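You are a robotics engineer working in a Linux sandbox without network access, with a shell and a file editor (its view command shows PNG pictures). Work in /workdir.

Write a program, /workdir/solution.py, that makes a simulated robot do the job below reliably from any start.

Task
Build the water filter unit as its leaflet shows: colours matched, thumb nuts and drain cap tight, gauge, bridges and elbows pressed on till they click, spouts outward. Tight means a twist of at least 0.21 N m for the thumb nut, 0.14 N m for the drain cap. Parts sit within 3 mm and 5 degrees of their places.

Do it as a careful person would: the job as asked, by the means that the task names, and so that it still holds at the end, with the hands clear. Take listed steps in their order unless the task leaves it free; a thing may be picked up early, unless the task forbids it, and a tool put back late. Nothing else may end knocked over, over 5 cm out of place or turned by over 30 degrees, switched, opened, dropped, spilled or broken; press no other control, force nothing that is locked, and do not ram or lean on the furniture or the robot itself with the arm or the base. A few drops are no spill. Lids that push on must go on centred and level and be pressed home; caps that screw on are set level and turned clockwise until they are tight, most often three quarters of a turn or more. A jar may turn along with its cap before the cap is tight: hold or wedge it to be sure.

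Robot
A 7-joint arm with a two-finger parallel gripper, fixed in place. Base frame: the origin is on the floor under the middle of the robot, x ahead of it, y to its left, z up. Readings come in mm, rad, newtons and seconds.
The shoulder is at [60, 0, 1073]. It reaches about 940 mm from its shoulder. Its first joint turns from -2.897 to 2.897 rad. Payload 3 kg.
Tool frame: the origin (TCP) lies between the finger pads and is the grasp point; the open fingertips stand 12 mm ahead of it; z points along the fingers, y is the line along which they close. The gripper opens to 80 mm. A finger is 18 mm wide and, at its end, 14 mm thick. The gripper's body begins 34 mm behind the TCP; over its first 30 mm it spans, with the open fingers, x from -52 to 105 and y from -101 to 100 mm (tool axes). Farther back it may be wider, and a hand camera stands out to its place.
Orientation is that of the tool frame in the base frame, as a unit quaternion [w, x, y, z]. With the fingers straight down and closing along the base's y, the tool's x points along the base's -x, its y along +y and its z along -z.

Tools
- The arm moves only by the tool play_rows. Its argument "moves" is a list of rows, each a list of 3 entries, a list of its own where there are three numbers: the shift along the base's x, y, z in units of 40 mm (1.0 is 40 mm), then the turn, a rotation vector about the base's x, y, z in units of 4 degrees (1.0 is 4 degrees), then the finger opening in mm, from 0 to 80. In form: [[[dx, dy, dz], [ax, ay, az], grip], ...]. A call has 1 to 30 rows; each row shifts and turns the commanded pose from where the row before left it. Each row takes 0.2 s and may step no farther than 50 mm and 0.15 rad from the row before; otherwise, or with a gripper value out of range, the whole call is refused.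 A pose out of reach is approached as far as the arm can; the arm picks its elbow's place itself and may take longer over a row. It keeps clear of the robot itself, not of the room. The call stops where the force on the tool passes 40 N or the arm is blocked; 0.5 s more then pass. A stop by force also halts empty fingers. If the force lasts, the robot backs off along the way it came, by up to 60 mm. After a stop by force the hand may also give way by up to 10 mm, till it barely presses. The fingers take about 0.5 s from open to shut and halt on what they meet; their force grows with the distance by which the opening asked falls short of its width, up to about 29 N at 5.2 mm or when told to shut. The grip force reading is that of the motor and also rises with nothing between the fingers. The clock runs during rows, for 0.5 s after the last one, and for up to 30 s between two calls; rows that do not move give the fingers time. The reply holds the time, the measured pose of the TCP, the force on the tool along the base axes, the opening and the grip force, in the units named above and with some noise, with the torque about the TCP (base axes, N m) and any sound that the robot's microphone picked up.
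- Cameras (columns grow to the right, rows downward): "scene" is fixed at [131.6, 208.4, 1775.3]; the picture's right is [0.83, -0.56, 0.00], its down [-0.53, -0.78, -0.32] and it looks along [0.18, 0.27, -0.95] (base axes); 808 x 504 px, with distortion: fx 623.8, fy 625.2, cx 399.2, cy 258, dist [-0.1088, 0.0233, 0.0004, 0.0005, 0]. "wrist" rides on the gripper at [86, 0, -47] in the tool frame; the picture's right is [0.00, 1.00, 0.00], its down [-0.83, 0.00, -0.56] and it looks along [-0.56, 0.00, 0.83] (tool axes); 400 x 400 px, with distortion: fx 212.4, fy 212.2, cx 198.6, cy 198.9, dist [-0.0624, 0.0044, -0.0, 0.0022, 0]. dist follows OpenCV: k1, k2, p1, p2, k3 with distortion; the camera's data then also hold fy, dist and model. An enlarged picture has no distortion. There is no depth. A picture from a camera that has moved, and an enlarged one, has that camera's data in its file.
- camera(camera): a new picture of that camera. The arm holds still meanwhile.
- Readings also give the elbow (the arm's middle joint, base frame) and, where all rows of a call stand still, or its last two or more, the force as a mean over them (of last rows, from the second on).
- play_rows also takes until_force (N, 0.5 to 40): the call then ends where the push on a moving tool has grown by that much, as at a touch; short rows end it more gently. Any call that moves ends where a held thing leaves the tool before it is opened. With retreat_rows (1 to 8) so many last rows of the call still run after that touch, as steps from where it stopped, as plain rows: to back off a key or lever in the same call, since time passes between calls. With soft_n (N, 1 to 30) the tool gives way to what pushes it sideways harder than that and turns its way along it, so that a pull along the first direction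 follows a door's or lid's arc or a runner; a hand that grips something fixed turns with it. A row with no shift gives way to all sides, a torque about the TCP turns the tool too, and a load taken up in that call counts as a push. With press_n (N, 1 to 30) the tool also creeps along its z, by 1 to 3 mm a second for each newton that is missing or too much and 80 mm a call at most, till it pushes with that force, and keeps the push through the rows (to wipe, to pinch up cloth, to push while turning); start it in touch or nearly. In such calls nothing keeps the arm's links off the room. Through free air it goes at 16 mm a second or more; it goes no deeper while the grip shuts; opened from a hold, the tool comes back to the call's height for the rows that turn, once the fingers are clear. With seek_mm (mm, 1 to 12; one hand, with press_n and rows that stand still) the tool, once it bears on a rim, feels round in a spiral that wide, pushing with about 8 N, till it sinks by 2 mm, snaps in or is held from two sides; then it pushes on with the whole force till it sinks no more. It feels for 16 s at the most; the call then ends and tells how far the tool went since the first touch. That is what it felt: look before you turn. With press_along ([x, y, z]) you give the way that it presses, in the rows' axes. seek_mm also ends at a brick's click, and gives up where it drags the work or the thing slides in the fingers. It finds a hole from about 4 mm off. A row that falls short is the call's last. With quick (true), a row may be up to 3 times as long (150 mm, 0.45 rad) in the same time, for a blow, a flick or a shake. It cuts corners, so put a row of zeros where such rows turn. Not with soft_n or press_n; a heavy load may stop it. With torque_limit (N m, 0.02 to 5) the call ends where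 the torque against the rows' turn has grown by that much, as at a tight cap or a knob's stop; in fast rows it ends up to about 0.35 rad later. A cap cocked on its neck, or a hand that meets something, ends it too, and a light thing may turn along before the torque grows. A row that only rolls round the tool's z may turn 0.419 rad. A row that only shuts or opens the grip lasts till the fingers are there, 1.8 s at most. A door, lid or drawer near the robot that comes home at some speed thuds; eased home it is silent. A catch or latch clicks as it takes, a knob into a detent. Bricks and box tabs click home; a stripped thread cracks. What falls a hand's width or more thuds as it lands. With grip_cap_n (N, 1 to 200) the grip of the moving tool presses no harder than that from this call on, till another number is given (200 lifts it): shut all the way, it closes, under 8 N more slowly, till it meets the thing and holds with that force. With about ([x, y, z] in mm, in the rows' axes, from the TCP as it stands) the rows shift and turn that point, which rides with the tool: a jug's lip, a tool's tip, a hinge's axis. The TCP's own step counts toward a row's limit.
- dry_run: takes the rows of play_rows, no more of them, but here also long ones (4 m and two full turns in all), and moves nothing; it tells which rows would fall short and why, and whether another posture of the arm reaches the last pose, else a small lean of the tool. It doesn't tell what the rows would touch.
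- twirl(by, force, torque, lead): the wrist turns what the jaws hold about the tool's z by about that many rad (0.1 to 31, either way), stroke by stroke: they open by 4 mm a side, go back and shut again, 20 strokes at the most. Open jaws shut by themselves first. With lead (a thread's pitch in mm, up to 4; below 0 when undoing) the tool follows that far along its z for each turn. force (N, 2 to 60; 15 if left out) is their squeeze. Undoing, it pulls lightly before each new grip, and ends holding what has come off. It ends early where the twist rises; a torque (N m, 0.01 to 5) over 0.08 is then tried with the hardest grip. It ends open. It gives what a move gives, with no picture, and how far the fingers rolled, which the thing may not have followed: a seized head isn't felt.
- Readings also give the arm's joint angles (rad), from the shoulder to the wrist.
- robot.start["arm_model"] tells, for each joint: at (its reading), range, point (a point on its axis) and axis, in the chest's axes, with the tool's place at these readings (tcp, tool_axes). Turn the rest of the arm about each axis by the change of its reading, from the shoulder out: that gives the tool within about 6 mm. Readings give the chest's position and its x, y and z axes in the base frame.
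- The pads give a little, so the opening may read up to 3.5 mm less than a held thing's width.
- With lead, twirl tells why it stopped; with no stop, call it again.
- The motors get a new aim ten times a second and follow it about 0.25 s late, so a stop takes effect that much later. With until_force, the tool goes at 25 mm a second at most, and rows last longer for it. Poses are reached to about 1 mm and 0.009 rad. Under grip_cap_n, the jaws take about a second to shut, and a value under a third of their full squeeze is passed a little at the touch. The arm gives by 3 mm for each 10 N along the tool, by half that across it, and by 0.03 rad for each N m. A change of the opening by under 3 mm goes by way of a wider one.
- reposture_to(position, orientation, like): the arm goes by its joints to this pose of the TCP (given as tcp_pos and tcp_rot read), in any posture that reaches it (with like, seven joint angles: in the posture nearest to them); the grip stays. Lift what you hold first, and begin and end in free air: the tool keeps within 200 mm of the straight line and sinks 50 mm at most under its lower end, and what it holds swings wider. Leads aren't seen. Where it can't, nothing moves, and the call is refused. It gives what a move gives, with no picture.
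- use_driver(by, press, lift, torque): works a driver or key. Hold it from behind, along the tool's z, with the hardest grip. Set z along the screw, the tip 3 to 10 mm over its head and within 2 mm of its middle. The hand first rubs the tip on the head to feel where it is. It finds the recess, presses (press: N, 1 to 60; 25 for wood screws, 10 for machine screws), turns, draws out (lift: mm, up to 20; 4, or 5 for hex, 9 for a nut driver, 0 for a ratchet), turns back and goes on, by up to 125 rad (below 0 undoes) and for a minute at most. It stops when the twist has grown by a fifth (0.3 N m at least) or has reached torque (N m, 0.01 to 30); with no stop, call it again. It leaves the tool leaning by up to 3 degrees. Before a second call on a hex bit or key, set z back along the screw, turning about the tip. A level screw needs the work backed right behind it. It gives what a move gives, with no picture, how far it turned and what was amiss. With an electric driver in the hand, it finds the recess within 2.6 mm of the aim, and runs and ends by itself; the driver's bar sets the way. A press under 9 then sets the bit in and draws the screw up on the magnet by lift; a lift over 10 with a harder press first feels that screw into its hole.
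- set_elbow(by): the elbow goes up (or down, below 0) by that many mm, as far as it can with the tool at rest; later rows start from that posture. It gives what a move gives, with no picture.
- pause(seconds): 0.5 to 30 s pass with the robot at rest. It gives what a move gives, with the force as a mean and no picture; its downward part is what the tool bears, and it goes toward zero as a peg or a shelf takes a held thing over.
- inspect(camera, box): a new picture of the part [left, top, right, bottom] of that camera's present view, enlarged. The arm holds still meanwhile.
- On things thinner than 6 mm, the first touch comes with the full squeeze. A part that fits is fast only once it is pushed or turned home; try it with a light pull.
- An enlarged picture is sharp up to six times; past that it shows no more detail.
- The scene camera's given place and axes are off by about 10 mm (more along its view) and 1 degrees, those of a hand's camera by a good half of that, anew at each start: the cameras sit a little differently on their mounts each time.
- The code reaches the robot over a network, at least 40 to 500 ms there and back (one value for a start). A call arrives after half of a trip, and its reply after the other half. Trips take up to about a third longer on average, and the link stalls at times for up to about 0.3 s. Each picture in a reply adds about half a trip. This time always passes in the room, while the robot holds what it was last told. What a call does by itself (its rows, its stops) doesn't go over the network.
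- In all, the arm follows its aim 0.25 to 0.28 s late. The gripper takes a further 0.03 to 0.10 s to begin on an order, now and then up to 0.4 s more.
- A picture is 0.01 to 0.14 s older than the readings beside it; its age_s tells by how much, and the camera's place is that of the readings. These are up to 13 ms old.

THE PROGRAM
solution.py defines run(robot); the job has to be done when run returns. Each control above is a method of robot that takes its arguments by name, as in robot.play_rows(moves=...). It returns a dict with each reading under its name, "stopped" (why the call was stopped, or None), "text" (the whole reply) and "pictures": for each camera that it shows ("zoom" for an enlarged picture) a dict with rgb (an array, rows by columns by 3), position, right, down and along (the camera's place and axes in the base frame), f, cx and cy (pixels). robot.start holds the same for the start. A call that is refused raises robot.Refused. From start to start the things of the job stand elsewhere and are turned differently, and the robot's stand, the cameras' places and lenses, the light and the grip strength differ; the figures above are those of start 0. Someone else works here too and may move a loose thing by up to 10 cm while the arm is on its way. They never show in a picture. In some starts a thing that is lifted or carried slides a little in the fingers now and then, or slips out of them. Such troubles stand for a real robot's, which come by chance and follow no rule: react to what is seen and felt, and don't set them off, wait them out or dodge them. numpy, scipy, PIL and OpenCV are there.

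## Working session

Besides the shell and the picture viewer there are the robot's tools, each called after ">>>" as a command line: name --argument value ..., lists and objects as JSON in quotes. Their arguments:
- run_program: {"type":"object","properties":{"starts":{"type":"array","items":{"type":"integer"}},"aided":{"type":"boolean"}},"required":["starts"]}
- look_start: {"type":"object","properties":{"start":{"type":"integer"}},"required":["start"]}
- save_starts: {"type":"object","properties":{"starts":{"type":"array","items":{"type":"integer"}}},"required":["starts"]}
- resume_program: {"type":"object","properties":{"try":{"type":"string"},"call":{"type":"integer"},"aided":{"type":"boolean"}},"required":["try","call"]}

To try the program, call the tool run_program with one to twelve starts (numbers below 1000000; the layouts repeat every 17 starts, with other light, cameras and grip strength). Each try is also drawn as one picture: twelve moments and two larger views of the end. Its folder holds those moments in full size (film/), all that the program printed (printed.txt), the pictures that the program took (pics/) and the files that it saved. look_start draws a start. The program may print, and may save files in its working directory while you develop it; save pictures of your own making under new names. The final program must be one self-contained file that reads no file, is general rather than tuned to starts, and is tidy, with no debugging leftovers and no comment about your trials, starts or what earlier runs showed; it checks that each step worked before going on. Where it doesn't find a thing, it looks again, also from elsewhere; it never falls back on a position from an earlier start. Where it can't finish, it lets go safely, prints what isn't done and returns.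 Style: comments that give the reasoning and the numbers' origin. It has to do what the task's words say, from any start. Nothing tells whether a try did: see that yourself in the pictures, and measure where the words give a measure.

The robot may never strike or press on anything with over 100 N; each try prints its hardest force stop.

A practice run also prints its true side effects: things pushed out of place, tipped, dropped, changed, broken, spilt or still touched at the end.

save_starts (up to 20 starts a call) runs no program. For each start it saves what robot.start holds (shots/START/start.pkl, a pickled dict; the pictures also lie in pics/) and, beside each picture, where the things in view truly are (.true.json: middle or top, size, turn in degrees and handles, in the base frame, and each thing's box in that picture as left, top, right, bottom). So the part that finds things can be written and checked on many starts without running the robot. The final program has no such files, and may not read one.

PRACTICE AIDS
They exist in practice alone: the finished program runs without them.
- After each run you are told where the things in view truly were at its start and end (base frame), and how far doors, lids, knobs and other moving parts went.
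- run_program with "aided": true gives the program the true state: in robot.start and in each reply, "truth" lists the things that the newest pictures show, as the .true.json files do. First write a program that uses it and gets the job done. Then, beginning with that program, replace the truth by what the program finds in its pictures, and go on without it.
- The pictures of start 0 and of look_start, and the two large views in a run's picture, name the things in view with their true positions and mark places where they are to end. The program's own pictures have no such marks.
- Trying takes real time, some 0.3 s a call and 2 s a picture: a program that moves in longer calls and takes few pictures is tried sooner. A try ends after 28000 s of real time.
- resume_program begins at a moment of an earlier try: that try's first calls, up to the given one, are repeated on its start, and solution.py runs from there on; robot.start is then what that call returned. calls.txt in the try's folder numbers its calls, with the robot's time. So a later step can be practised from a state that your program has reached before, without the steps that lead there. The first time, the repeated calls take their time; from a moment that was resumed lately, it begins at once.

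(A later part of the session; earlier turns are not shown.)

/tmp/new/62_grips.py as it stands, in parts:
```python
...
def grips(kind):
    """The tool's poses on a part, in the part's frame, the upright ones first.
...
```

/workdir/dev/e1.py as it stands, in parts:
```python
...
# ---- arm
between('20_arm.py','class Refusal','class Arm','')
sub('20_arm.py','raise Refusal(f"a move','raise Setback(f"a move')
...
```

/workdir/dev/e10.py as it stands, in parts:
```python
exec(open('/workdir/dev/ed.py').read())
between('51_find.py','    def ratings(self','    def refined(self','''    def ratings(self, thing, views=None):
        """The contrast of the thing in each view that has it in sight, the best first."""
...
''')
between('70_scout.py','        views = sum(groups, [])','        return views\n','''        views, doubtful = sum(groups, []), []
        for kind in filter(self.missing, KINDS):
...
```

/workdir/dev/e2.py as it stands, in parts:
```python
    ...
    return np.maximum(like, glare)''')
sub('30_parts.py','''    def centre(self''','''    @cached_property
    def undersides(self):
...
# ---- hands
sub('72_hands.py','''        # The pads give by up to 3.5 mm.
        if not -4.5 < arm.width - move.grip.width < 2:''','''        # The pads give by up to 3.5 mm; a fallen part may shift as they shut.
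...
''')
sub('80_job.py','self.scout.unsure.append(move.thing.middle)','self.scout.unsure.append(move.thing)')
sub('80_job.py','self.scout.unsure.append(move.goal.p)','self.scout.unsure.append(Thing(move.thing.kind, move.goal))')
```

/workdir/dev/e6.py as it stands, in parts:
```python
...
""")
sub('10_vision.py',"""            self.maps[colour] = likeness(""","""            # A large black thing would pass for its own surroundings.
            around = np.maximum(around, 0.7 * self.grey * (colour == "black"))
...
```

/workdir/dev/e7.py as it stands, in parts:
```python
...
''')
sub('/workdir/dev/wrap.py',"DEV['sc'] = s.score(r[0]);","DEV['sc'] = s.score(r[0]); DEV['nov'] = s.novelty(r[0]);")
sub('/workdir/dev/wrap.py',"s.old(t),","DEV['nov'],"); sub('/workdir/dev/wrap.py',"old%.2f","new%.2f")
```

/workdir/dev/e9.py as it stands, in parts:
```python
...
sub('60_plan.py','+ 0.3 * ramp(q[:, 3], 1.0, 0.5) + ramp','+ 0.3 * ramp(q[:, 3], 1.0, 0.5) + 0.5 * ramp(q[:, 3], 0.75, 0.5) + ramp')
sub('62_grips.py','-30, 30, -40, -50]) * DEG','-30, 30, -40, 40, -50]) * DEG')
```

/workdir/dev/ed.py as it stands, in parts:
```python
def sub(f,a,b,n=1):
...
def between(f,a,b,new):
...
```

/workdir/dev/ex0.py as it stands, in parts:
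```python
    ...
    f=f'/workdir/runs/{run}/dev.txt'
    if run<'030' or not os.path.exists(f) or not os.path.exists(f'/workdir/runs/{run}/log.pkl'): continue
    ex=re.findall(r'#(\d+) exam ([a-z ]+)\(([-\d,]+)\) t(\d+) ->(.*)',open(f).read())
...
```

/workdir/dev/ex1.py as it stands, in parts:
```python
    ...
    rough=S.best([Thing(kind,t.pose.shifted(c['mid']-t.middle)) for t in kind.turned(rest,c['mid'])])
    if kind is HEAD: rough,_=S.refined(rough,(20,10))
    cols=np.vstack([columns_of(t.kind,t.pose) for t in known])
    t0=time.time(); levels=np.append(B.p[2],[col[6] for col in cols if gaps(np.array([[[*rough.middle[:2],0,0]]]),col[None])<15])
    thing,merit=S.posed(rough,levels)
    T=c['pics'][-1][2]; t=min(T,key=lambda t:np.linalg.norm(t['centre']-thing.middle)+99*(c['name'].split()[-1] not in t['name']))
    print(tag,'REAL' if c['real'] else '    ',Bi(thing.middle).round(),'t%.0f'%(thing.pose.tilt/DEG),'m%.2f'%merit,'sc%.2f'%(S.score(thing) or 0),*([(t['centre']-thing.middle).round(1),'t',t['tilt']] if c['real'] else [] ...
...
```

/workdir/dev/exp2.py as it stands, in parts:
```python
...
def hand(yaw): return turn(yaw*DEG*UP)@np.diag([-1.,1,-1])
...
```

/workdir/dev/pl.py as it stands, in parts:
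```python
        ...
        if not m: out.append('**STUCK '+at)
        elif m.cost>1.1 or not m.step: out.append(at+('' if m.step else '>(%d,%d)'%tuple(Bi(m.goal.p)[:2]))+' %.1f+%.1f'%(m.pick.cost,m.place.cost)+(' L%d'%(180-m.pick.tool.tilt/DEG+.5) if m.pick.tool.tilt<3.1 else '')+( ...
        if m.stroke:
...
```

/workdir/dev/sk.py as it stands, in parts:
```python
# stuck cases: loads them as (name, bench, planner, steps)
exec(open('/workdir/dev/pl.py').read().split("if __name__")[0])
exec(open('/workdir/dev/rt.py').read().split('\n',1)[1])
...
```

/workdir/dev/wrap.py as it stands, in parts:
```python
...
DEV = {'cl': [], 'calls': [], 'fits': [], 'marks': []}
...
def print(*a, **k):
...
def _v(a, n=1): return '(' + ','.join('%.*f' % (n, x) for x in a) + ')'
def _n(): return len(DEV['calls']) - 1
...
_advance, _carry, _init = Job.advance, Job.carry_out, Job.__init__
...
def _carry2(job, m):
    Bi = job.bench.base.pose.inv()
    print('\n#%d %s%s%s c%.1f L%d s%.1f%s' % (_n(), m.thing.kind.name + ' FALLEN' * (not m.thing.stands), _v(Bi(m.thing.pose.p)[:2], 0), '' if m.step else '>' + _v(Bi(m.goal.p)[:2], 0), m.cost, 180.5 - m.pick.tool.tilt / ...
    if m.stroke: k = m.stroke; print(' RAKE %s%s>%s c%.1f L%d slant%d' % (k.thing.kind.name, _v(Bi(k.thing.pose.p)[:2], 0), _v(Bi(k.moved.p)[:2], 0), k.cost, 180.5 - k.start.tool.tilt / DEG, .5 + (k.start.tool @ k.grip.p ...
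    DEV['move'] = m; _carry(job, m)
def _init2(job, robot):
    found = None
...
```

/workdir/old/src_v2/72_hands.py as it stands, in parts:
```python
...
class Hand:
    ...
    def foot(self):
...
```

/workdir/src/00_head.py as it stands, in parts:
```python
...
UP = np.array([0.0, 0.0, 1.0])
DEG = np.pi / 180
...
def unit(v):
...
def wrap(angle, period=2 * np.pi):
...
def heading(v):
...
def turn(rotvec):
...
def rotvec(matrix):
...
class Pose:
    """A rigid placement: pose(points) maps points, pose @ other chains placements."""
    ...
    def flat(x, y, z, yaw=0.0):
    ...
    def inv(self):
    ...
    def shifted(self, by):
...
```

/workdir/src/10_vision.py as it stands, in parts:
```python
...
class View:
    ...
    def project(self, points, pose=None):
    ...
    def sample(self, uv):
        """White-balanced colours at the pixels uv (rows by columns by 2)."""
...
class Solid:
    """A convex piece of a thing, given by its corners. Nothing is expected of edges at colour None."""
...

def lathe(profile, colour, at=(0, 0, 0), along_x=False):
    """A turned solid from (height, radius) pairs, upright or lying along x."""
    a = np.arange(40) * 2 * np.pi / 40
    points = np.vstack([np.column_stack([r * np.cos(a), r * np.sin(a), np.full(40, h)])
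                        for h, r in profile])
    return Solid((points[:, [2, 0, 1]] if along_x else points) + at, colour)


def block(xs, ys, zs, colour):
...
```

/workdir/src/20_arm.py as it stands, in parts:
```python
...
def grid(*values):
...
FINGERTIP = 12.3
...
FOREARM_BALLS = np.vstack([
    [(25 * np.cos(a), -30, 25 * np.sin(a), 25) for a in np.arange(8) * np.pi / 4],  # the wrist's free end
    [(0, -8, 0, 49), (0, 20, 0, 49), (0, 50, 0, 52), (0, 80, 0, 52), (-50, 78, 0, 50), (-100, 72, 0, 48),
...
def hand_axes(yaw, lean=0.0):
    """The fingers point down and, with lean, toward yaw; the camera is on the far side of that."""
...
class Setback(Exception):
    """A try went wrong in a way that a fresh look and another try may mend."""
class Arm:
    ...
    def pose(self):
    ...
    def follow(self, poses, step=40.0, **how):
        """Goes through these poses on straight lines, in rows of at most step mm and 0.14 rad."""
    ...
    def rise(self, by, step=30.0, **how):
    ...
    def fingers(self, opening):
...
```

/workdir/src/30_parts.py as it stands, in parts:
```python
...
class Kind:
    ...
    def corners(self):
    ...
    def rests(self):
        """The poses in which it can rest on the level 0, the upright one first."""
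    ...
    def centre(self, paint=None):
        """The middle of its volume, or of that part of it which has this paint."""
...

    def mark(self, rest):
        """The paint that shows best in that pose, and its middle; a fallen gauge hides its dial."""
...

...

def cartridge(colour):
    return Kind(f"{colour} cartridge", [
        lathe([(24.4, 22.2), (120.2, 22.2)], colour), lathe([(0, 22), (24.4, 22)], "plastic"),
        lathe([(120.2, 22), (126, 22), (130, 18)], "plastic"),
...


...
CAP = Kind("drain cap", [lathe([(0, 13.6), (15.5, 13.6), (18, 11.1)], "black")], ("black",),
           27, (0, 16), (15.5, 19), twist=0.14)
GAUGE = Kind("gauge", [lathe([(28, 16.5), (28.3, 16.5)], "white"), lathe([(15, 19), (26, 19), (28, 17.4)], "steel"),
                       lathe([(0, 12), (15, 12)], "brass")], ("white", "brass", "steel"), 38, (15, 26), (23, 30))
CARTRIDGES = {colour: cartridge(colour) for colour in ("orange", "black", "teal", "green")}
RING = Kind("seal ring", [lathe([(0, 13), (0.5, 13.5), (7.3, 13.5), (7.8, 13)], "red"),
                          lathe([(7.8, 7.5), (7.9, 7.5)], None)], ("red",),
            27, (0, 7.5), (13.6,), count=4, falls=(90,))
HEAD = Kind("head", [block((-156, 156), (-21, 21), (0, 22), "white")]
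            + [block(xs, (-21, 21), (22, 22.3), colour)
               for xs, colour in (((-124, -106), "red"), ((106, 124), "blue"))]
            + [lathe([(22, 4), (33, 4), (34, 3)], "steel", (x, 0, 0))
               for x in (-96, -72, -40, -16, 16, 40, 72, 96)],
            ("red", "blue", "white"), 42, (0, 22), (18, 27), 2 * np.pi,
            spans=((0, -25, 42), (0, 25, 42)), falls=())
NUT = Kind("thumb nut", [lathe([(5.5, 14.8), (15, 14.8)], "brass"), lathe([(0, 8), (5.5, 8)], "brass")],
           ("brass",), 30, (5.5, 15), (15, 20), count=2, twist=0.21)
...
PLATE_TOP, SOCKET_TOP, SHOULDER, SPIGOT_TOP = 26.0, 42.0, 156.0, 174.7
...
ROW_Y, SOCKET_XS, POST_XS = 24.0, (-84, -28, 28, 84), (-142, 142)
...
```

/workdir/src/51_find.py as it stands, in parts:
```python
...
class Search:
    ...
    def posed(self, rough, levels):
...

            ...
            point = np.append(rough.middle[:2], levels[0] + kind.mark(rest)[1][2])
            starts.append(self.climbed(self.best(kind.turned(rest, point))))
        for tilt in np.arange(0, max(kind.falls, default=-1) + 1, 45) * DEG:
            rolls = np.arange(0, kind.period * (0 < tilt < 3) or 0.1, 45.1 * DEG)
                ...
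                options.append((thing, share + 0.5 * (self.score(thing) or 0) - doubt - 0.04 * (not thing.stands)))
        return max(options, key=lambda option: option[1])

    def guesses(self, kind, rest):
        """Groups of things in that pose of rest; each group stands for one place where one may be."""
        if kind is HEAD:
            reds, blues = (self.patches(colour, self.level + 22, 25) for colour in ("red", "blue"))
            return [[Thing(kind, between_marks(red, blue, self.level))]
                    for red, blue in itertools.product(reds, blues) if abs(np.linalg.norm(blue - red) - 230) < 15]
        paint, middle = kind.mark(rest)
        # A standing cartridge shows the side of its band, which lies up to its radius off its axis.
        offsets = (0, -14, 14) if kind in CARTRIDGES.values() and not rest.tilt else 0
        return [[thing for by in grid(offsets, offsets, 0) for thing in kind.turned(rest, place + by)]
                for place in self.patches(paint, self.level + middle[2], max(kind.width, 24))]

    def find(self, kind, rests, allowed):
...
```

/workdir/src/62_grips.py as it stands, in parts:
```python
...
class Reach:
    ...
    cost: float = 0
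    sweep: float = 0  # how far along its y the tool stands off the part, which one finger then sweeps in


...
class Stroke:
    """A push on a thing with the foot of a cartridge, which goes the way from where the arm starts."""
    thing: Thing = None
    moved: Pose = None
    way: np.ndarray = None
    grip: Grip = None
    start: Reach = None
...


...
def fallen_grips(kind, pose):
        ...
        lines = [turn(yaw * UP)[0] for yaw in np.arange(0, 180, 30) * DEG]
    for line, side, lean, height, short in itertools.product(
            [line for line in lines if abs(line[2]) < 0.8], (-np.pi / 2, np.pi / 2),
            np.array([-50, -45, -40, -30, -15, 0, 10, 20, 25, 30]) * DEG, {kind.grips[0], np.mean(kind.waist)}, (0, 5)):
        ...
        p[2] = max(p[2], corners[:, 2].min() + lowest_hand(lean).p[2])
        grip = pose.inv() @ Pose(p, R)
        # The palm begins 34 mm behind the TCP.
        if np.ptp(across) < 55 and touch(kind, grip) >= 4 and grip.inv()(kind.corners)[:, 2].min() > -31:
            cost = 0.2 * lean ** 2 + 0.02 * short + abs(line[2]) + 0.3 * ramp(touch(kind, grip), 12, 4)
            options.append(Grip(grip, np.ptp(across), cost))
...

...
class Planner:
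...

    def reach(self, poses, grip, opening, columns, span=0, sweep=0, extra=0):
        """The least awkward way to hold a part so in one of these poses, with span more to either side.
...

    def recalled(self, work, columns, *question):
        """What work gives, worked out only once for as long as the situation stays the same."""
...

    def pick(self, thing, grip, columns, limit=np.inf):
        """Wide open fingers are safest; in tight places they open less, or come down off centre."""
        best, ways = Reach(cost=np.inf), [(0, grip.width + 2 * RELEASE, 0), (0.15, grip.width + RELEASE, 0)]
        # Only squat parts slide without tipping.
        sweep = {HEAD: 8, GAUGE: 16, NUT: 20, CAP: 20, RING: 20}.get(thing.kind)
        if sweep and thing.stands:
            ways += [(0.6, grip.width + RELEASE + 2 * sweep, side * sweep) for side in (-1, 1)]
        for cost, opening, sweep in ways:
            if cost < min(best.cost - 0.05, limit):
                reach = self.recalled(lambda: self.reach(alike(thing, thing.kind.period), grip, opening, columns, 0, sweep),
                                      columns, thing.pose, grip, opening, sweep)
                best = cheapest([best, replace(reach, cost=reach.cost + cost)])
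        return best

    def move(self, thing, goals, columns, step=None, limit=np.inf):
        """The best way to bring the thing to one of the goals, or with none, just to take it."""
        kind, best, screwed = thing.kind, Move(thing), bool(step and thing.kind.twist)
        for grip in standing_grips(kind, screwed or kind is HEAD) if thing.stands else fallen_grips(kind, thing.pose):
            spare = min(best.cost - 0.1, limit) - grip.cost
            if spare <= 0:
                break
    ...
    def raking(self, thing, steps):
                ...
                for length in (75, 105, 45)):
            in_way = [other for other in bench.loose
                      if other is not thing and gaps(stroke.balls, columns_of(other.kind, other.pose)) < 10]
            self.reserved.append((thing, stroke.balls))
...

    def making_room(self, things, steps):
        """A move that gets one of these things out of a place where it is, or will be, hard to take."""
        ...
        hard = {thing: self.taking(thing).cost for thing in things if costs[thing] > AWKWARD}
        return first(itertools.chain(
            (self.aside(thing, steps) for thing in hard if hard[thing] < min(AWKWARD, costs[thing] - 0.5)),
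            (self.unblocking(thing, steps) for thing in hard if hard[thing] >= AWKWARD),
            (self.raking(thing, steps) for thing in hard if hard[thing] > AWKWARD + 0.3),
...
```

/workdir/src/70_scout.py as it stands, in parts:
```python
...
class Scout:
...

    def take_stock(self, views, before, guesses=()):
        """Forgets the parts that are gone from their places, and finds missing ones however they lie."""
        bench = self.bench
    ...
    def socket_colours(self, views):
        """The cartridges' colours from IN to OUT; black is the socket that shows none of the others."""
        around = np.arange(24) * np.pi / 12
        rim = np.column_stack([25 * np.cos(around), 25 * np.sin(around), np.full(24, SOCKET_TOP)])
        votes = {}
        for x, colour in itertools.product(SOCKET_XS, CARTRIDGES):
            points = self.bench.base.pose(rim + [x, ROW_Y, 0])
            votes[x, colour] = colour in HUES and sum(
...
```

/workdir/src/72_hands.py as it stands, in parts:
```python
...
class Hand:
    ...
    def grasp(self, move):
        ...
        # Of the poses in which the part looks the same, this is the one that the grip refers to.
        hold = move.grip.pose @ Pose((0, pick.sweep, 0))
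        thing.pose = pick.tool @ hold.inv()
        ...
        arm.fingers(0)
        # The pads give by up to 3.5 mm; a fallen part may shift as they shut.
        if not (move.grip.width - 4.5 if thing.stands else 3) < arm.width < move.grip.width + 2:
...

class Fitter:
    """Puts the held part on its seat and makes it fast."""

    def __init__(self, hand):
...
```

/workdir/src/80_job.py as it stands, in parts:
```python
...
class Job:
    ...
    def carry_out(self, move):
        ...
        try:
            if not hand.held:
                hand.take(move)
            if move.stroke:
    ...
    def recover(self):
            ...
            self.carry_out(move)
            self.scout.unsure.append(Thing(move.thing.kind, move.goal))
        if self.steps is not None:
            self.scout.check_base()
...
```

```bash
cd /workdir && export OMP_NUM_THREADS=1 && cat > dev/e11.py <<'E'
exec(open('/workdir/dev/ed.py').read())
# the head's bands and falls
sub('30_parts.py','block(xs, (-21, 21), (22, 22.3), colour)','block(xs, (-21.2, 21.2), (0, 22.3), colour)')
sub('30_parts.py','(0, 25, 42)), falls=())','(0, 25, 42)), falls=(90, -90))')
between('30_parts.py','    def mark(self, rest)','\n\ndef cartridge','''    def mark(self, pose):
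        """The paint that shows best in that pose, and its middle; a fallen gauge hides its dial."""
        paint = "brass" if self is GAUGE and pose.tilt else "white" if self is HEAD else self.paints[0]
        return paint, pose(self.centre(paint))

    def turned(self, rest, point, yaw=0.0):
        """Things in that pose, at all yaws that can be told apart, with their mark at the point."""
        rest = rest.shifted(-self.mark(rest)[1])
        return [Thing(self, Pose.flat(*point, yaw + by) @ rest)
                for by in np.arange(0, Thing(self, rest).period or 0.1, 30.1 * DEG)]
''')
sub('51_find.py','self.best(kind.turned(rest, point))))','self.best(kind.turned(rest, point, rough.pose.yaw))))')
sub('51_find.py','max(kind.falls, default=-1) + 1','max(kind.falls) + 1')
between('51_find.py','        if kind is HEAD:\n            reds','        # A standing cartridge shows','''        paint, middle = kind.mark(rest)
        if kind is HEAD:
            reds, blues = (self.patches(colour, self.level + 2 * middle[2], 25) for colour in ("red", "blue"))
            return [[Thing(kind, between_marks(red, blue, self.level + middle[2]) @ rest.shifted(-middle))]
                    for red, blue in itertools.product(reds, blues) if abs(np.linalg.norm(blue - red) - 230) < 15]
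''')
sub('51_find.py','''        return max(options, key=lambda option: option[1])
''','''        thing, merit = max(options, key=lambda option: option[1])
        # The cap's outline is much the same either way up.
        if kind is CAP and not thing.period:
            thing.pose = kind.rests[-1 if self.hollow(thing) else 0].shifted([*thing.middle[:2], thing.bottom])
        return thing, merit

    def hollow(self, thing):
        """Whether the middle of the thing's upper face is darker than the rest, as a bore 12 mm wide is."""
        rings = np.multiply.outer([3, 9], circle(16)) + [*thing.middle[:2], thing.top]
        return np.median([np.divide(*view.sample(view.project(rings)).mean((1, 2))) for view in self.free]) < 0.87
''')
sub('10_vision.py','''def lathe(''','''def circle(n):
    """n points on the level unit circle."""
    return turn(np.outer(np.arange(n) * 2 * np.pi / n, UP))[..., 0]


def lathe(''')
between('10_vision.py','    a = np.arange(40) * 2','    return Solid((points','''    points = np.vstack([radius * circle(40) + height * UP for height, radius in profile])
''')
between('70_scout.py','        around = np.arange(24)','        votes = {}','')
sub('70_scout.py','self.bench.base.pose(rim + [x, ROW_Y, 0])','self.bench.base.pose(25 * circle(24) + [x, ROW_Y, SOCKET_TOP])')
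sub('20_arm.py','''[(25 * np.cos(a), -30, 25 * np.sin(a), 25) for a in np.arange(8) * np.pi / 4],''','''[(x, -30, z, 25) for x, z, _ in 25 * circle(8)],''')

# rolled and skewed grips
sub('62_grips.py','''    sweep: float = 0  # how far along its y the tool stands off the part, which one finger then sweeps in
''','''    off: Pose = None  # how the tool stands off its grip; as the fingers shut, they sweep or swivel the part in
''')
between('62_grips.py','    for line, side, lean, height, short in itertools.product(\n            [line','        grip = pose.inv() @ Pose(p, R)','''    heights = {kind.grips[0], *np.linspace(*kind.waist, 3 + int(np.ptp(kind.waist) / 50))[1:-1]}
    # The hand can roll round a cartridge till the lower finger is a mm over the ground.
    ways = [(0, 0), (5, 0)] + [(0, -18 * DEG), (0, 18 * DEG)] * (kind in CARTRIDGES.values())
    for line, side, lean, height, (short, roll) in itertools.product(
            [line for line in lines if abs(line[2]) < 0.8], (-np.pi / 2, np.pi / 2),
            np.array([-50, -45, -40, -30, -15, 0, 10, 20, 25, 30]) * DEG, heights, ways):
        R, p = turn(roll * axis) @ hand_axes(heading(line) + side, lean), pose([0, 0, height])
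        across = (corners - p) @ R[:, 1]
        p += R[:, 1] * (across.min() + across.max()) / 2 - short * R[:, 2]
        if roll:
            p += 8 * turn(roll * axis) @ UP
        else:
            p[2] = max(p[2], corners[:, 2].min() + lowest_hand(lean).p[2])
''')
sub('62_grips.py','''            cost = 0.2 * lean ** 2 + 0.02 * short + abs(line[2]) + 0.3''','''            cost = 0.2 * lean ** 2 + 0.02 * short + 2 * abs(roll) + abs(line[2]) + 0.3''')
between('62_grips.py','    def reach(self, poses','    def recalled','''    def reach(self, poses, grip, opening, columns, span=0, off=Pose(), extra=0):
        """The least awkward way to hold a part so in one of these poses, with span more to either side.

        extra holds a cost to add for each pose.
        """
        tools = [pose @ grip.pose @ off for pose in poses]
        q, cost = self.pilot.rate(tools, opening, columns)
        cost = extra + np.max([np.roll(cost, by) for by in range(-span, span + 1)], 0)
        i = cost.argmin()
        return Reach(tools[i], q[i], opening, cost[i], off)

''')
between('62_grips.py','    def pick(self','    def move(self','''    def pick(self, thing, grip, columns, limit=np.inf):
        """Wide open fingers are safest; in tight places they open less, or come down off centre or askew."""
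        best, ways = Reach(cost=np.inf), [(0, 2 * RELEASE, 0, 0), (0.15, RELEASE, 0, 0)]
        # Only squat parts slide without tipping; a lying one swivels, but takes up more of the opening.
        sweep = {HEAD: 8, GAUGE: 16, NUT: 20, CAP: 20, RING: 20}.get(thing.kind)
        for side in (-1, 1):
            if not thing.stands:
                ways += [(0.8, 18, 0, side * 15 * DEG), (1.4, 28, 0, side * 32 * DEG)]
            elif sweep:
                ways += [(0.6, RELEASE + 2 * sweep, side * sweep, 0)]
        for cost, more, sweep, skew in sorted(ways):
            if cost < min(best.cost - 0.05, limit):
                off = Pose((0, sweep, 0), turn(skew * (thing.pose @ grip.pose).R[2]))
                reach = self.recalled(
                    lambda: self.reach(alike(thing, thing.kind.period), grip, grip.width + more, columns, off=off),
                    columns, thing.pose, grip, more, sweep, skew)
                best = cheapest([best, replace(reach, cost=reach.cost + cost)])
        return best

''')
sub('72_hands.py','hold = move.grip.pose @ Pose((0, pick.sweep, 0))','hold = move.grip.pose @ pick.off')
between('72_hands.py','        # The pads give by up to 3.5 mm; a fallen','\n    def take','''        # The pads give by up to 3.5 mm; a fallen part may shift as they shut, or swivel only once it is lifted.
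        low, high = (move.grip.width - 4.5, move.grip.width + 2) if thing.stands else (3, pick.opening - 6)
        if not low < arm.width < high:
            arm.fingers(pick.opening)
            raise Setback(f"the fingers missed the {thing.kind.name}")
        self.width = min(arm.width, move.grip.width + 2)
''')

# toppling
sub('62_grips.py','''"""A push on a thing with the foot of a cartridge, which goes the way from where the arm starts."""''','''"""A push on a thing with the foot of a cartridge in that grip or, with none, with the shut fingertips."""''')
sub('62_grips.py','''    way: np.ndarray = None
''','''    way: np.ndarray = None  # how far the tool goes from its start
''')
between('62_grips.py','            in_way = [other for other in bench.loose\n','    def making_room','''            move = self.readying(stroke, steps, lambda: cheapest(
                Move(rake, stroke.grip, pick, pick, pick.cost, None, stroke) for rake in rakes
                for pick in [self.pick(rake, stroke.grip, bench.columns([rake]))]))
            if move:
                return move
        return Move(thing)

    def toppling(self, thing, steps):
        """A move toward tipping the head from its side back onto its foot."""
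        along = -unit(thing.pose.R[:, 2] * [1, 1, 0])
        # Pushed 6 mm under its upper edge, it falls after 13 mm; the fingertips rise with it, over its nipples.
        point = np.append(thing.pose(22 * UP)[:2], thing.top - 8) - 5 * along
        moved, way = Pose.flat(*(thing.pose.p + 21 * along)[:2], thing.bottom, thing.pose.yaw), 30 * along + 11 * UP
        tools = [Pose(point + FINGERTIP * UP - along * (np.abs(along @ R[:, :2]) @ [9, 14]), R)
                 for R in map(hand_axes, heading(along) + np.arange(8) * np.pi / 4)]
        (q, cost), (_, last) = (self.pilot.rate([tool.shifted(by) for tool in tools], 0, self.bench.columns([thing]))
                                for by in (0, way))
        i = np.argmin(cost + last)
        landing = np.insert(moved(grid(np.linspace(-140, 140, 15), 0, 13)), 3, 13, 1)[None]
        stroke = Stroke(thing, moved, way, None, Reach(tools[i], q[i]), landing, cost[i] + last[i])
        return self.readying(stroke, steps, lambda: Move(thing, None, stroke.start, None, stroke.cost, None, stroke))

    def readying(self, stroke, steps, move):
        """A move that clears a loose part out of the stroke's way or, if there is none, the one that move gives."""
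        in_way = [other for other in self.bench.loose
                  if other is not stroke.thing and gaps(stroke.balls, columns_of(other.kind, other.pose)) < 10]
        self.reserved.append((stroke.thing, stroke.balls))
        if not in_way:
            return move()
        return first(remedy(other, steps) for remedy in (self.aside, self.unblocking) for other in in_way)

''')
sub('62_grips.py','''        return first(itertools.chain(
''','''        return first(itertools.chain(
            (self.toppling(thing, steps) for thing in hard if thing.kind is HEAD and not thing.stands),
''')
sub('72_hands.py','''

class Fitter:''','''
    def topple(self, stroke):
        """Tips a part over with the shut fingertips."""
        arm, thing = self.arm, stroke.thing
        start = thing.pose.inv() @ stroke.start.tool
        arm.fingers(0)
        self.come_over(stroke.start.tool, stroke.start.q, 50)
        self.scout.pinpoint(thing)
        self.lower(thing.pose @ start, 0.8)
        thing.pose = stroke.moved
        self.scout.lose(thing)
        if not arm.follow([arm.pose.shifted(stroke.way)], 3, until_force=8):
            raise Setback(f"the {thing.kind.name} wouldn't tip")
        arm.rise(30)


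class Fitter:''')
sub('80_job.py','''            if not hand.held:
                hand.take(move)''','''            if not move.grip:
                return hand.topple(move.stroke)
            if not hand.held:
                hand.take(move)''')
sub('80_job.py','''            self.scout.unsure.append(Thing(move.thing.kind, move.goal))
''','''            # How it was seen may have been at fault, so it is looked at afresh.
            if move.thing.stands:
                self.scout.lose(self.bench.loose[-1])
''')
sub('/workdir/dev/wrap.py',"' SW' * bool(m.pick.sweep))","' SW%s' % _v([m.pick.off.p[1], np.linalg.norm(rotvec(m.pick.off.R)) / DEG], 0) * bool(m.pick.off.p[1] or m.pick.off.R[0, 0] < .999) + ' ROLL' * bool(abs(m.pick.tool.R[2, 1]) > .1))")
sub('/workdir/dev/wrap.py',"""    Bi = job.bench.base.pose.inv()
    print('\\n#%d %s%s%s c""","""    Bi = job.bench.base.pose.inv()
    if not m.grip: print('\\n#%d TOPPLE c%.1f' % (_n(), m.cost), end=''); DEV['move'] = m; return _carry(job, m)
    print('\\n#%d %s%s%s c""")
sub('/workdir/dev/pl.py',"' SW' if m.pick.sweep","' SW' if m.pick.off.p[1]")
E
python3 dev/e11.py && sed -i "s/run<'030'/run<'031'/" dev/ex0.py && python3 dev/ex0.py | tail -2 | cut -c1-100 && mv dev/cases.pkl dev/cases31.pkl && sed -i 's/    if kind is HEAD: rough,_=S.refined(rough,(20,10))/    if kind is HEAD: rough=S.find(kind,kind.rests,lambda p:True)[0][1]; print(Bi(rough.middle),rough.pose.tilt)/' dev/ex1.py && python3 dev/ex1.py dev/cases31.pkl 'head|cap'
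```

```text
42
[{'name': 'filter base', 'centre': [589.0, 228.0, 841.0], 'size': [320.0, 120.0, 203.0], 'yaw': -46.
start11 156 drain cap REAL [-146. -192.   10.] t180 m1.07 sc0.81 [-0.4  0.3 -1.3] t 180 5s
start11 433 drain cap REAL [ 169. -162.    9.] t180 m1.09 sc0.88 [ 0.6 -0.2 -0.1] t 180 5s
start11 483 drain cap REAL [-138. -177.   14.] t90 m1.19 sc0.83 [-0.5  0.1  0.3] t 90 6s
start11 531 drain cap REAL [-144. -181.    9.] t0 m1.18 sc0.90 [ 0.2 -0.2 -0.1] t 0 5s
[ -69.29 -170.05   43.  ] 0.0
start18 757 head REAL [ -69. -167.   34.] t24 m0.43 sc0.39 [  4.8   4.3 -12.7] t 90 7s
[ -68.76 -152.85   47.2 ] 1.5707963267948966
start18 797 head REAL [ -69. -146.   24.] t79 m0.94 sc0.83 [-10.3 -10.   -2.9] t 90 7s
[ -69.25 -168.95   43.  ] 0.0
start18 951 head REAL [ -70. -166.   34.] t25 m0.42 sc0.37 [  5.    4.4 -12.9] t 90 6s
[ -69.35 -169.02   43.  ] 0.0
start18 997 head REAL [ -70. -166.   34.] t23 m0.44 sc0.37 [  5.    4.4 -12.9] t 90 10s
[ -69.06 -169.21   43.  ] 0.0
start18 1043 head REAL [ -70. -166.   35.] t24 m0.44 sc0.38 [  5.2   4.5 -13.3] t 90 6s
```

View /workdir/dev/t.png

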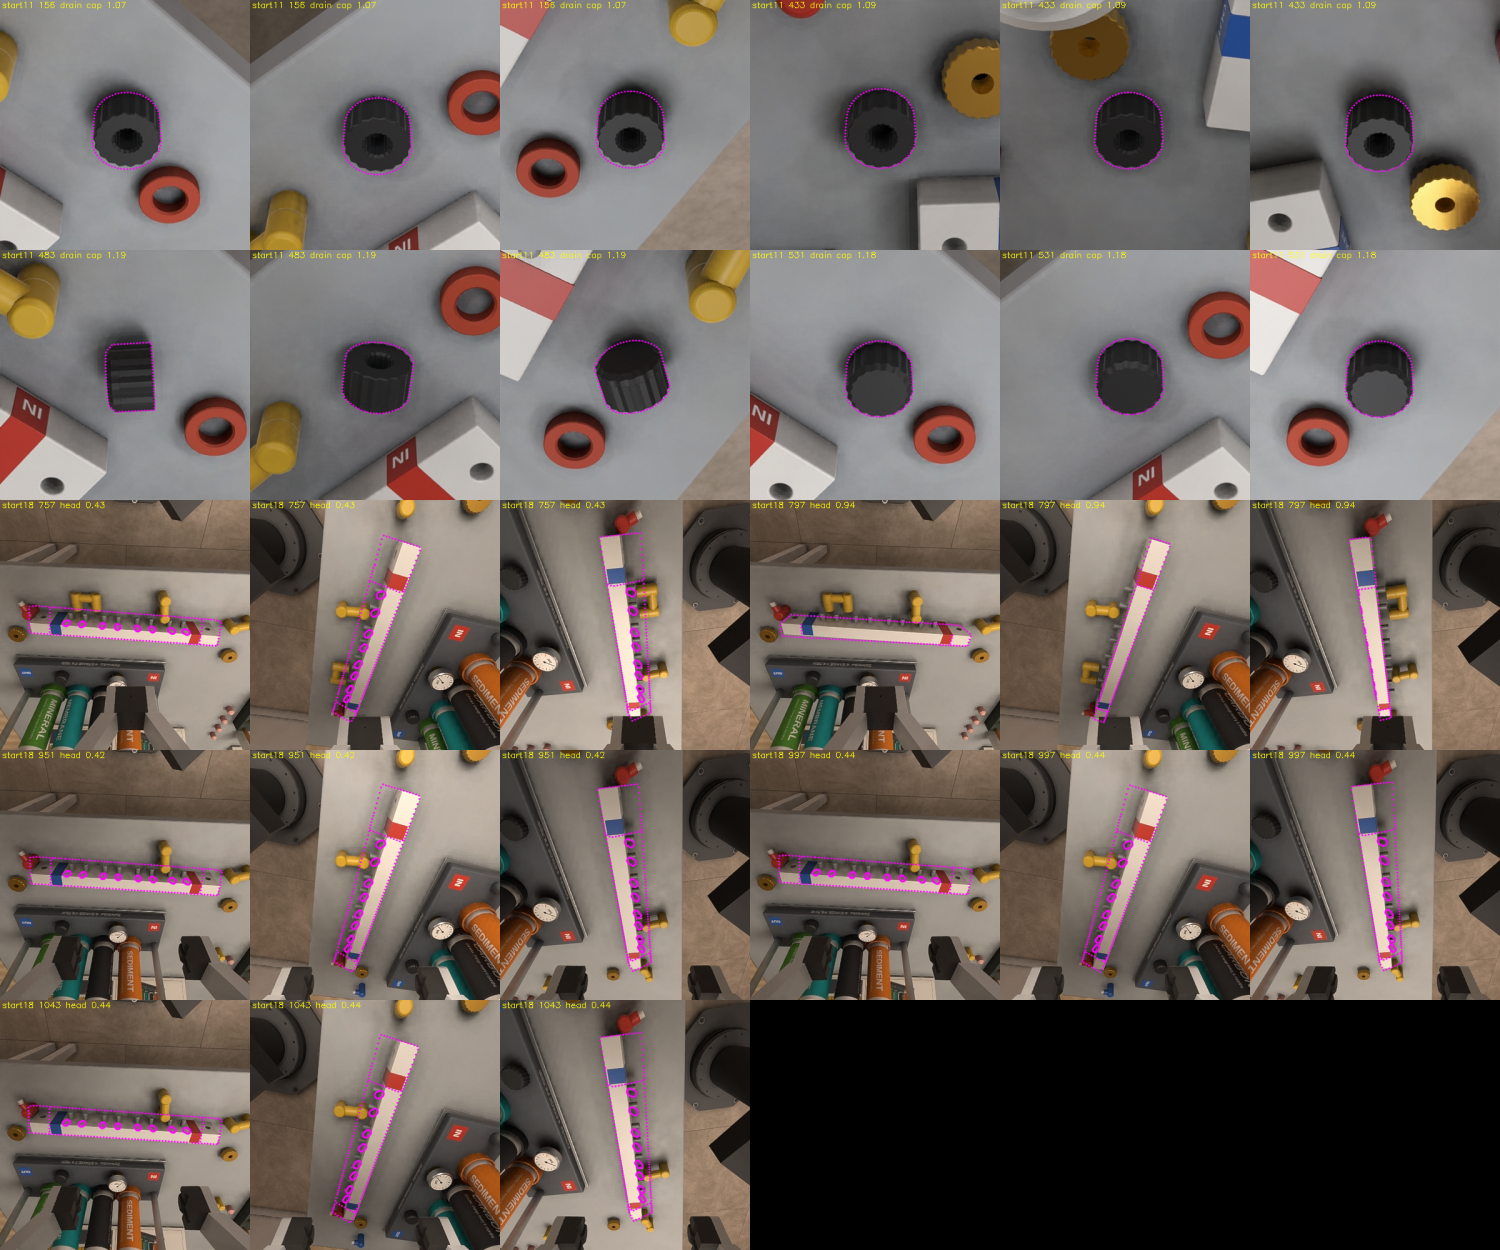

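```bash
cd /workdir && export OMP_NUM_THREADS=1 && cat > dev/q7.py <<'E'
src=open('/workdir/dev/ex1.py').read()
src=src.replace("    thing,merit=S.posed(rough,levels)\n","""    thing,merit=S.posed(rough,levels); print('levels',levels-B.p[2])
    for rest in kind.rests:
        point=np.append(rough.middle[:2],levels[0]+kind.mark(rest)[1][2]); G=kind.turned(rest,point,rough.pose.yaw); a=S.best(G); c2=S.climbed(a); f,sh=S.refined(c2,(9,6,4,2),.2); g,sh2=S.refined(c2,(9,6,4,2))
        print('   ',G.index(a),*['%s t%.0f y%.0f s%.2f |'%(Bi(x.middle).round(),x.pose.tilt/DEG,(Bi@x.pose).yaw/DEG,S.score(x) or -9) for x in (G[0],a,c2,f,g)],sh,sh2)
""")
exec(src)
E
python3 dev/q7.py dev/cases31.pkl '(757|797) head'
```

```text
[ -69.29 -170.05   43.  ] 0.0
levels [0.]
    8 [ -69. -170.   17.] t0 y-2 s-0.06 | [ -69. -170.   17.] t0 y-121 s0.01 | [ -67. -167.   17.] t0 y-121 s0.01 | [ -70. -164.   20.] t19 y-118 s0.01 | [ -71. -162.   17.] t0 y-119 s0.01 | 0.1118421052631579 0.10828625235404897
    8 [ -69. -176.   21.] t90 y-2 s-0.10 | [ -74. -167.   21.] t90 y-121 s0.01 | [ -66. -170.   21.] t90 y-121 s0.02 | [ -63. -173.   25.] t90 y-120 s0.03 | [ -63. -173.   21.] t90 y-120 s0.02 | 0.1092436974789916 0.11243611584327087
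    7 [ -69. -164.   21.] t90 y-2 s-0.05 | [ -66. -175.   21.] t90 y-151 s0.01 | [ -50. -152.   21.] t90 y-151 s0.02 | [ -52. -151.   18.] t89 y-151 s0.02 | [ -51. -152.   21.] t90 y-150 s0.02 | 0.11791730474732007 0.10220125786163523
start18 757 head REAL [ -69. -167.   34.] t24 m0.43 sc0.39 [  4.8   4.3 -12.7] t 90 7s
[ -68.76 -152.85   47.2 ] 1.5707963267948966
levels [0.]
    0 [ -69. -153.   17.] t0 y-1 s0.27 | [ -69. -153.   17.] t0 y-1 s0.27 | [ -69. -147.   17.] t0 y-1 s0.31 | [ -69. -139.   18.] t33 y-2 s0.29 | [ -69. -138.   17.] t0 y-2 s0.13 | 0.22510373443983403 0.16924564796905223
    0 [ -69. -159.   21.] t90 y-1 s0.53 | [ -69. -159.   21.] t90 y-1 s0.53 | [ -69. -159.   21.] t90 y-1 s0.53 | [ -69. -157.   19.] t100 y-2 s0.58 | [ -68. -160.   21.] t90 y-2 s0.55 | 0.7561837455830389 0.6106060606060606
    0 [ -69. -147.   21.] t90 y-1 s0.53 | [ -69. -147.   21.] t90 y-1 s0.53 | [ -71. -150.   21.] t90 y-1 s0.51 | [ -69. -146.   21.] t81 y-2 s0.58 | [ -69. -149.   21.] t90 y-2 s0.55 | 0.7921225382932167 0.649164677804296
start18 797 head REAL [ -69. -146.   24.] t79 m0.94 sc0.83 [-10.3 -10.   -2.9] t 90 7s
```

```bash
cd /workdir; ls; wc -l src/*.py; ls dev; ls runs | tail -20
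```

```text
__pycache__
dev
old
pics
runs
shots
solution.py
src
start0
    90 src/00_head.py
   300 src/10_vision.py
   232 src/20_arm.py
   153 src/30_parts.py
    26 src/32_steps.py
    63 src/40_room.py
   123 src/50_sight.py
   178 src/51_find.py
    90 src/52_relief.py
   184 src/60_plan.py
   467 src/62_grips.py
   233 src/70_scout.py
   349 src/72_hands.py
   101 src/80_job.py
  2589 total
a.txt
armview.py
b.txt
bias.py
build.sh
c2.py
cal0.py
cal1.py
cases29.pkl
cases30.pkl
cases31.pkl
cl.py
cs.py
dg.py
dq.py
e1.py
e10.py
e11.py
e2.py
e3.py
e4.py
e5.py
e6.py
e7.py
e8.py
e9.py
ed.py
ev.py
ev.sh
ex0.py
ex1.py
exp2.py
exp_common.py
fa.py
fb.py
fd.py
fd_old_a.txt
fd_old_b.txt
ff.py
fing.py
fix0.pkl
fix1.pkl
geo1.py
geo2.py
hd.py
hp.py
hv.py
ih.py
ik.py
lay.png
lay.py
lay0.pkl
lay1.pkl
lay10.pkl
lay11.pkl
lay12.pkl
lay13.pkl
lay14.pkl
lay15.pkl
lay16.pkl
lay2.pkl
lay3.pkl
lay4.pkl
lay5.pkl
lay6.pkl
lay7.pkl
lay8.pkl
lay9.pkl
lib.py
lt.py
m0.png
m1.png
m2.png
map.py
mk.sh
mont.py
ov.py
pd.py
pl.py
pm.py
pts0.npy
pts1.npy
pts10.npy
pts11.npy
pts12.npy
pts13.npy
pts14.npy
pts15.npy
pts16.npy
pts2.npy
pts3.npy
pts4.npy
pts5.npy
pts6.npy
pts7.npy
pts8.npy
pts9.npy
pv.py
pv2.py
q1.py
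q2.py
q3.py
q4.py
q5.py
q6.py
q7.py
rect.py
resume.pkl
ri.py
ri2.py
ri3.py
rk.py
rs.py
rt.py
sh.py
sh2.py
sk.py
sn.py
st.py
stuck12_0.pkl
stuck13_0.pkl
stuck15_0.pkl
stuck5_0.pkl
stuck7_0.pkl
sv.py
t.png
t1.png
tile.py
tq.py
tr.py
tri.py
tri2.py
ts.py
wh.py
why.py
wrap.py
x_drop.py
x_elbow.py
x_stop.py
029_start19
029_start22
029_start24
029_start26
029_start6
030_start1
030_start11
030_start13
030_start14
030_start3
030_start6
031_start10
031_start11
031_start15
031_start17
031_start18
031_start20
031_start22
031_start24
031_start26
```

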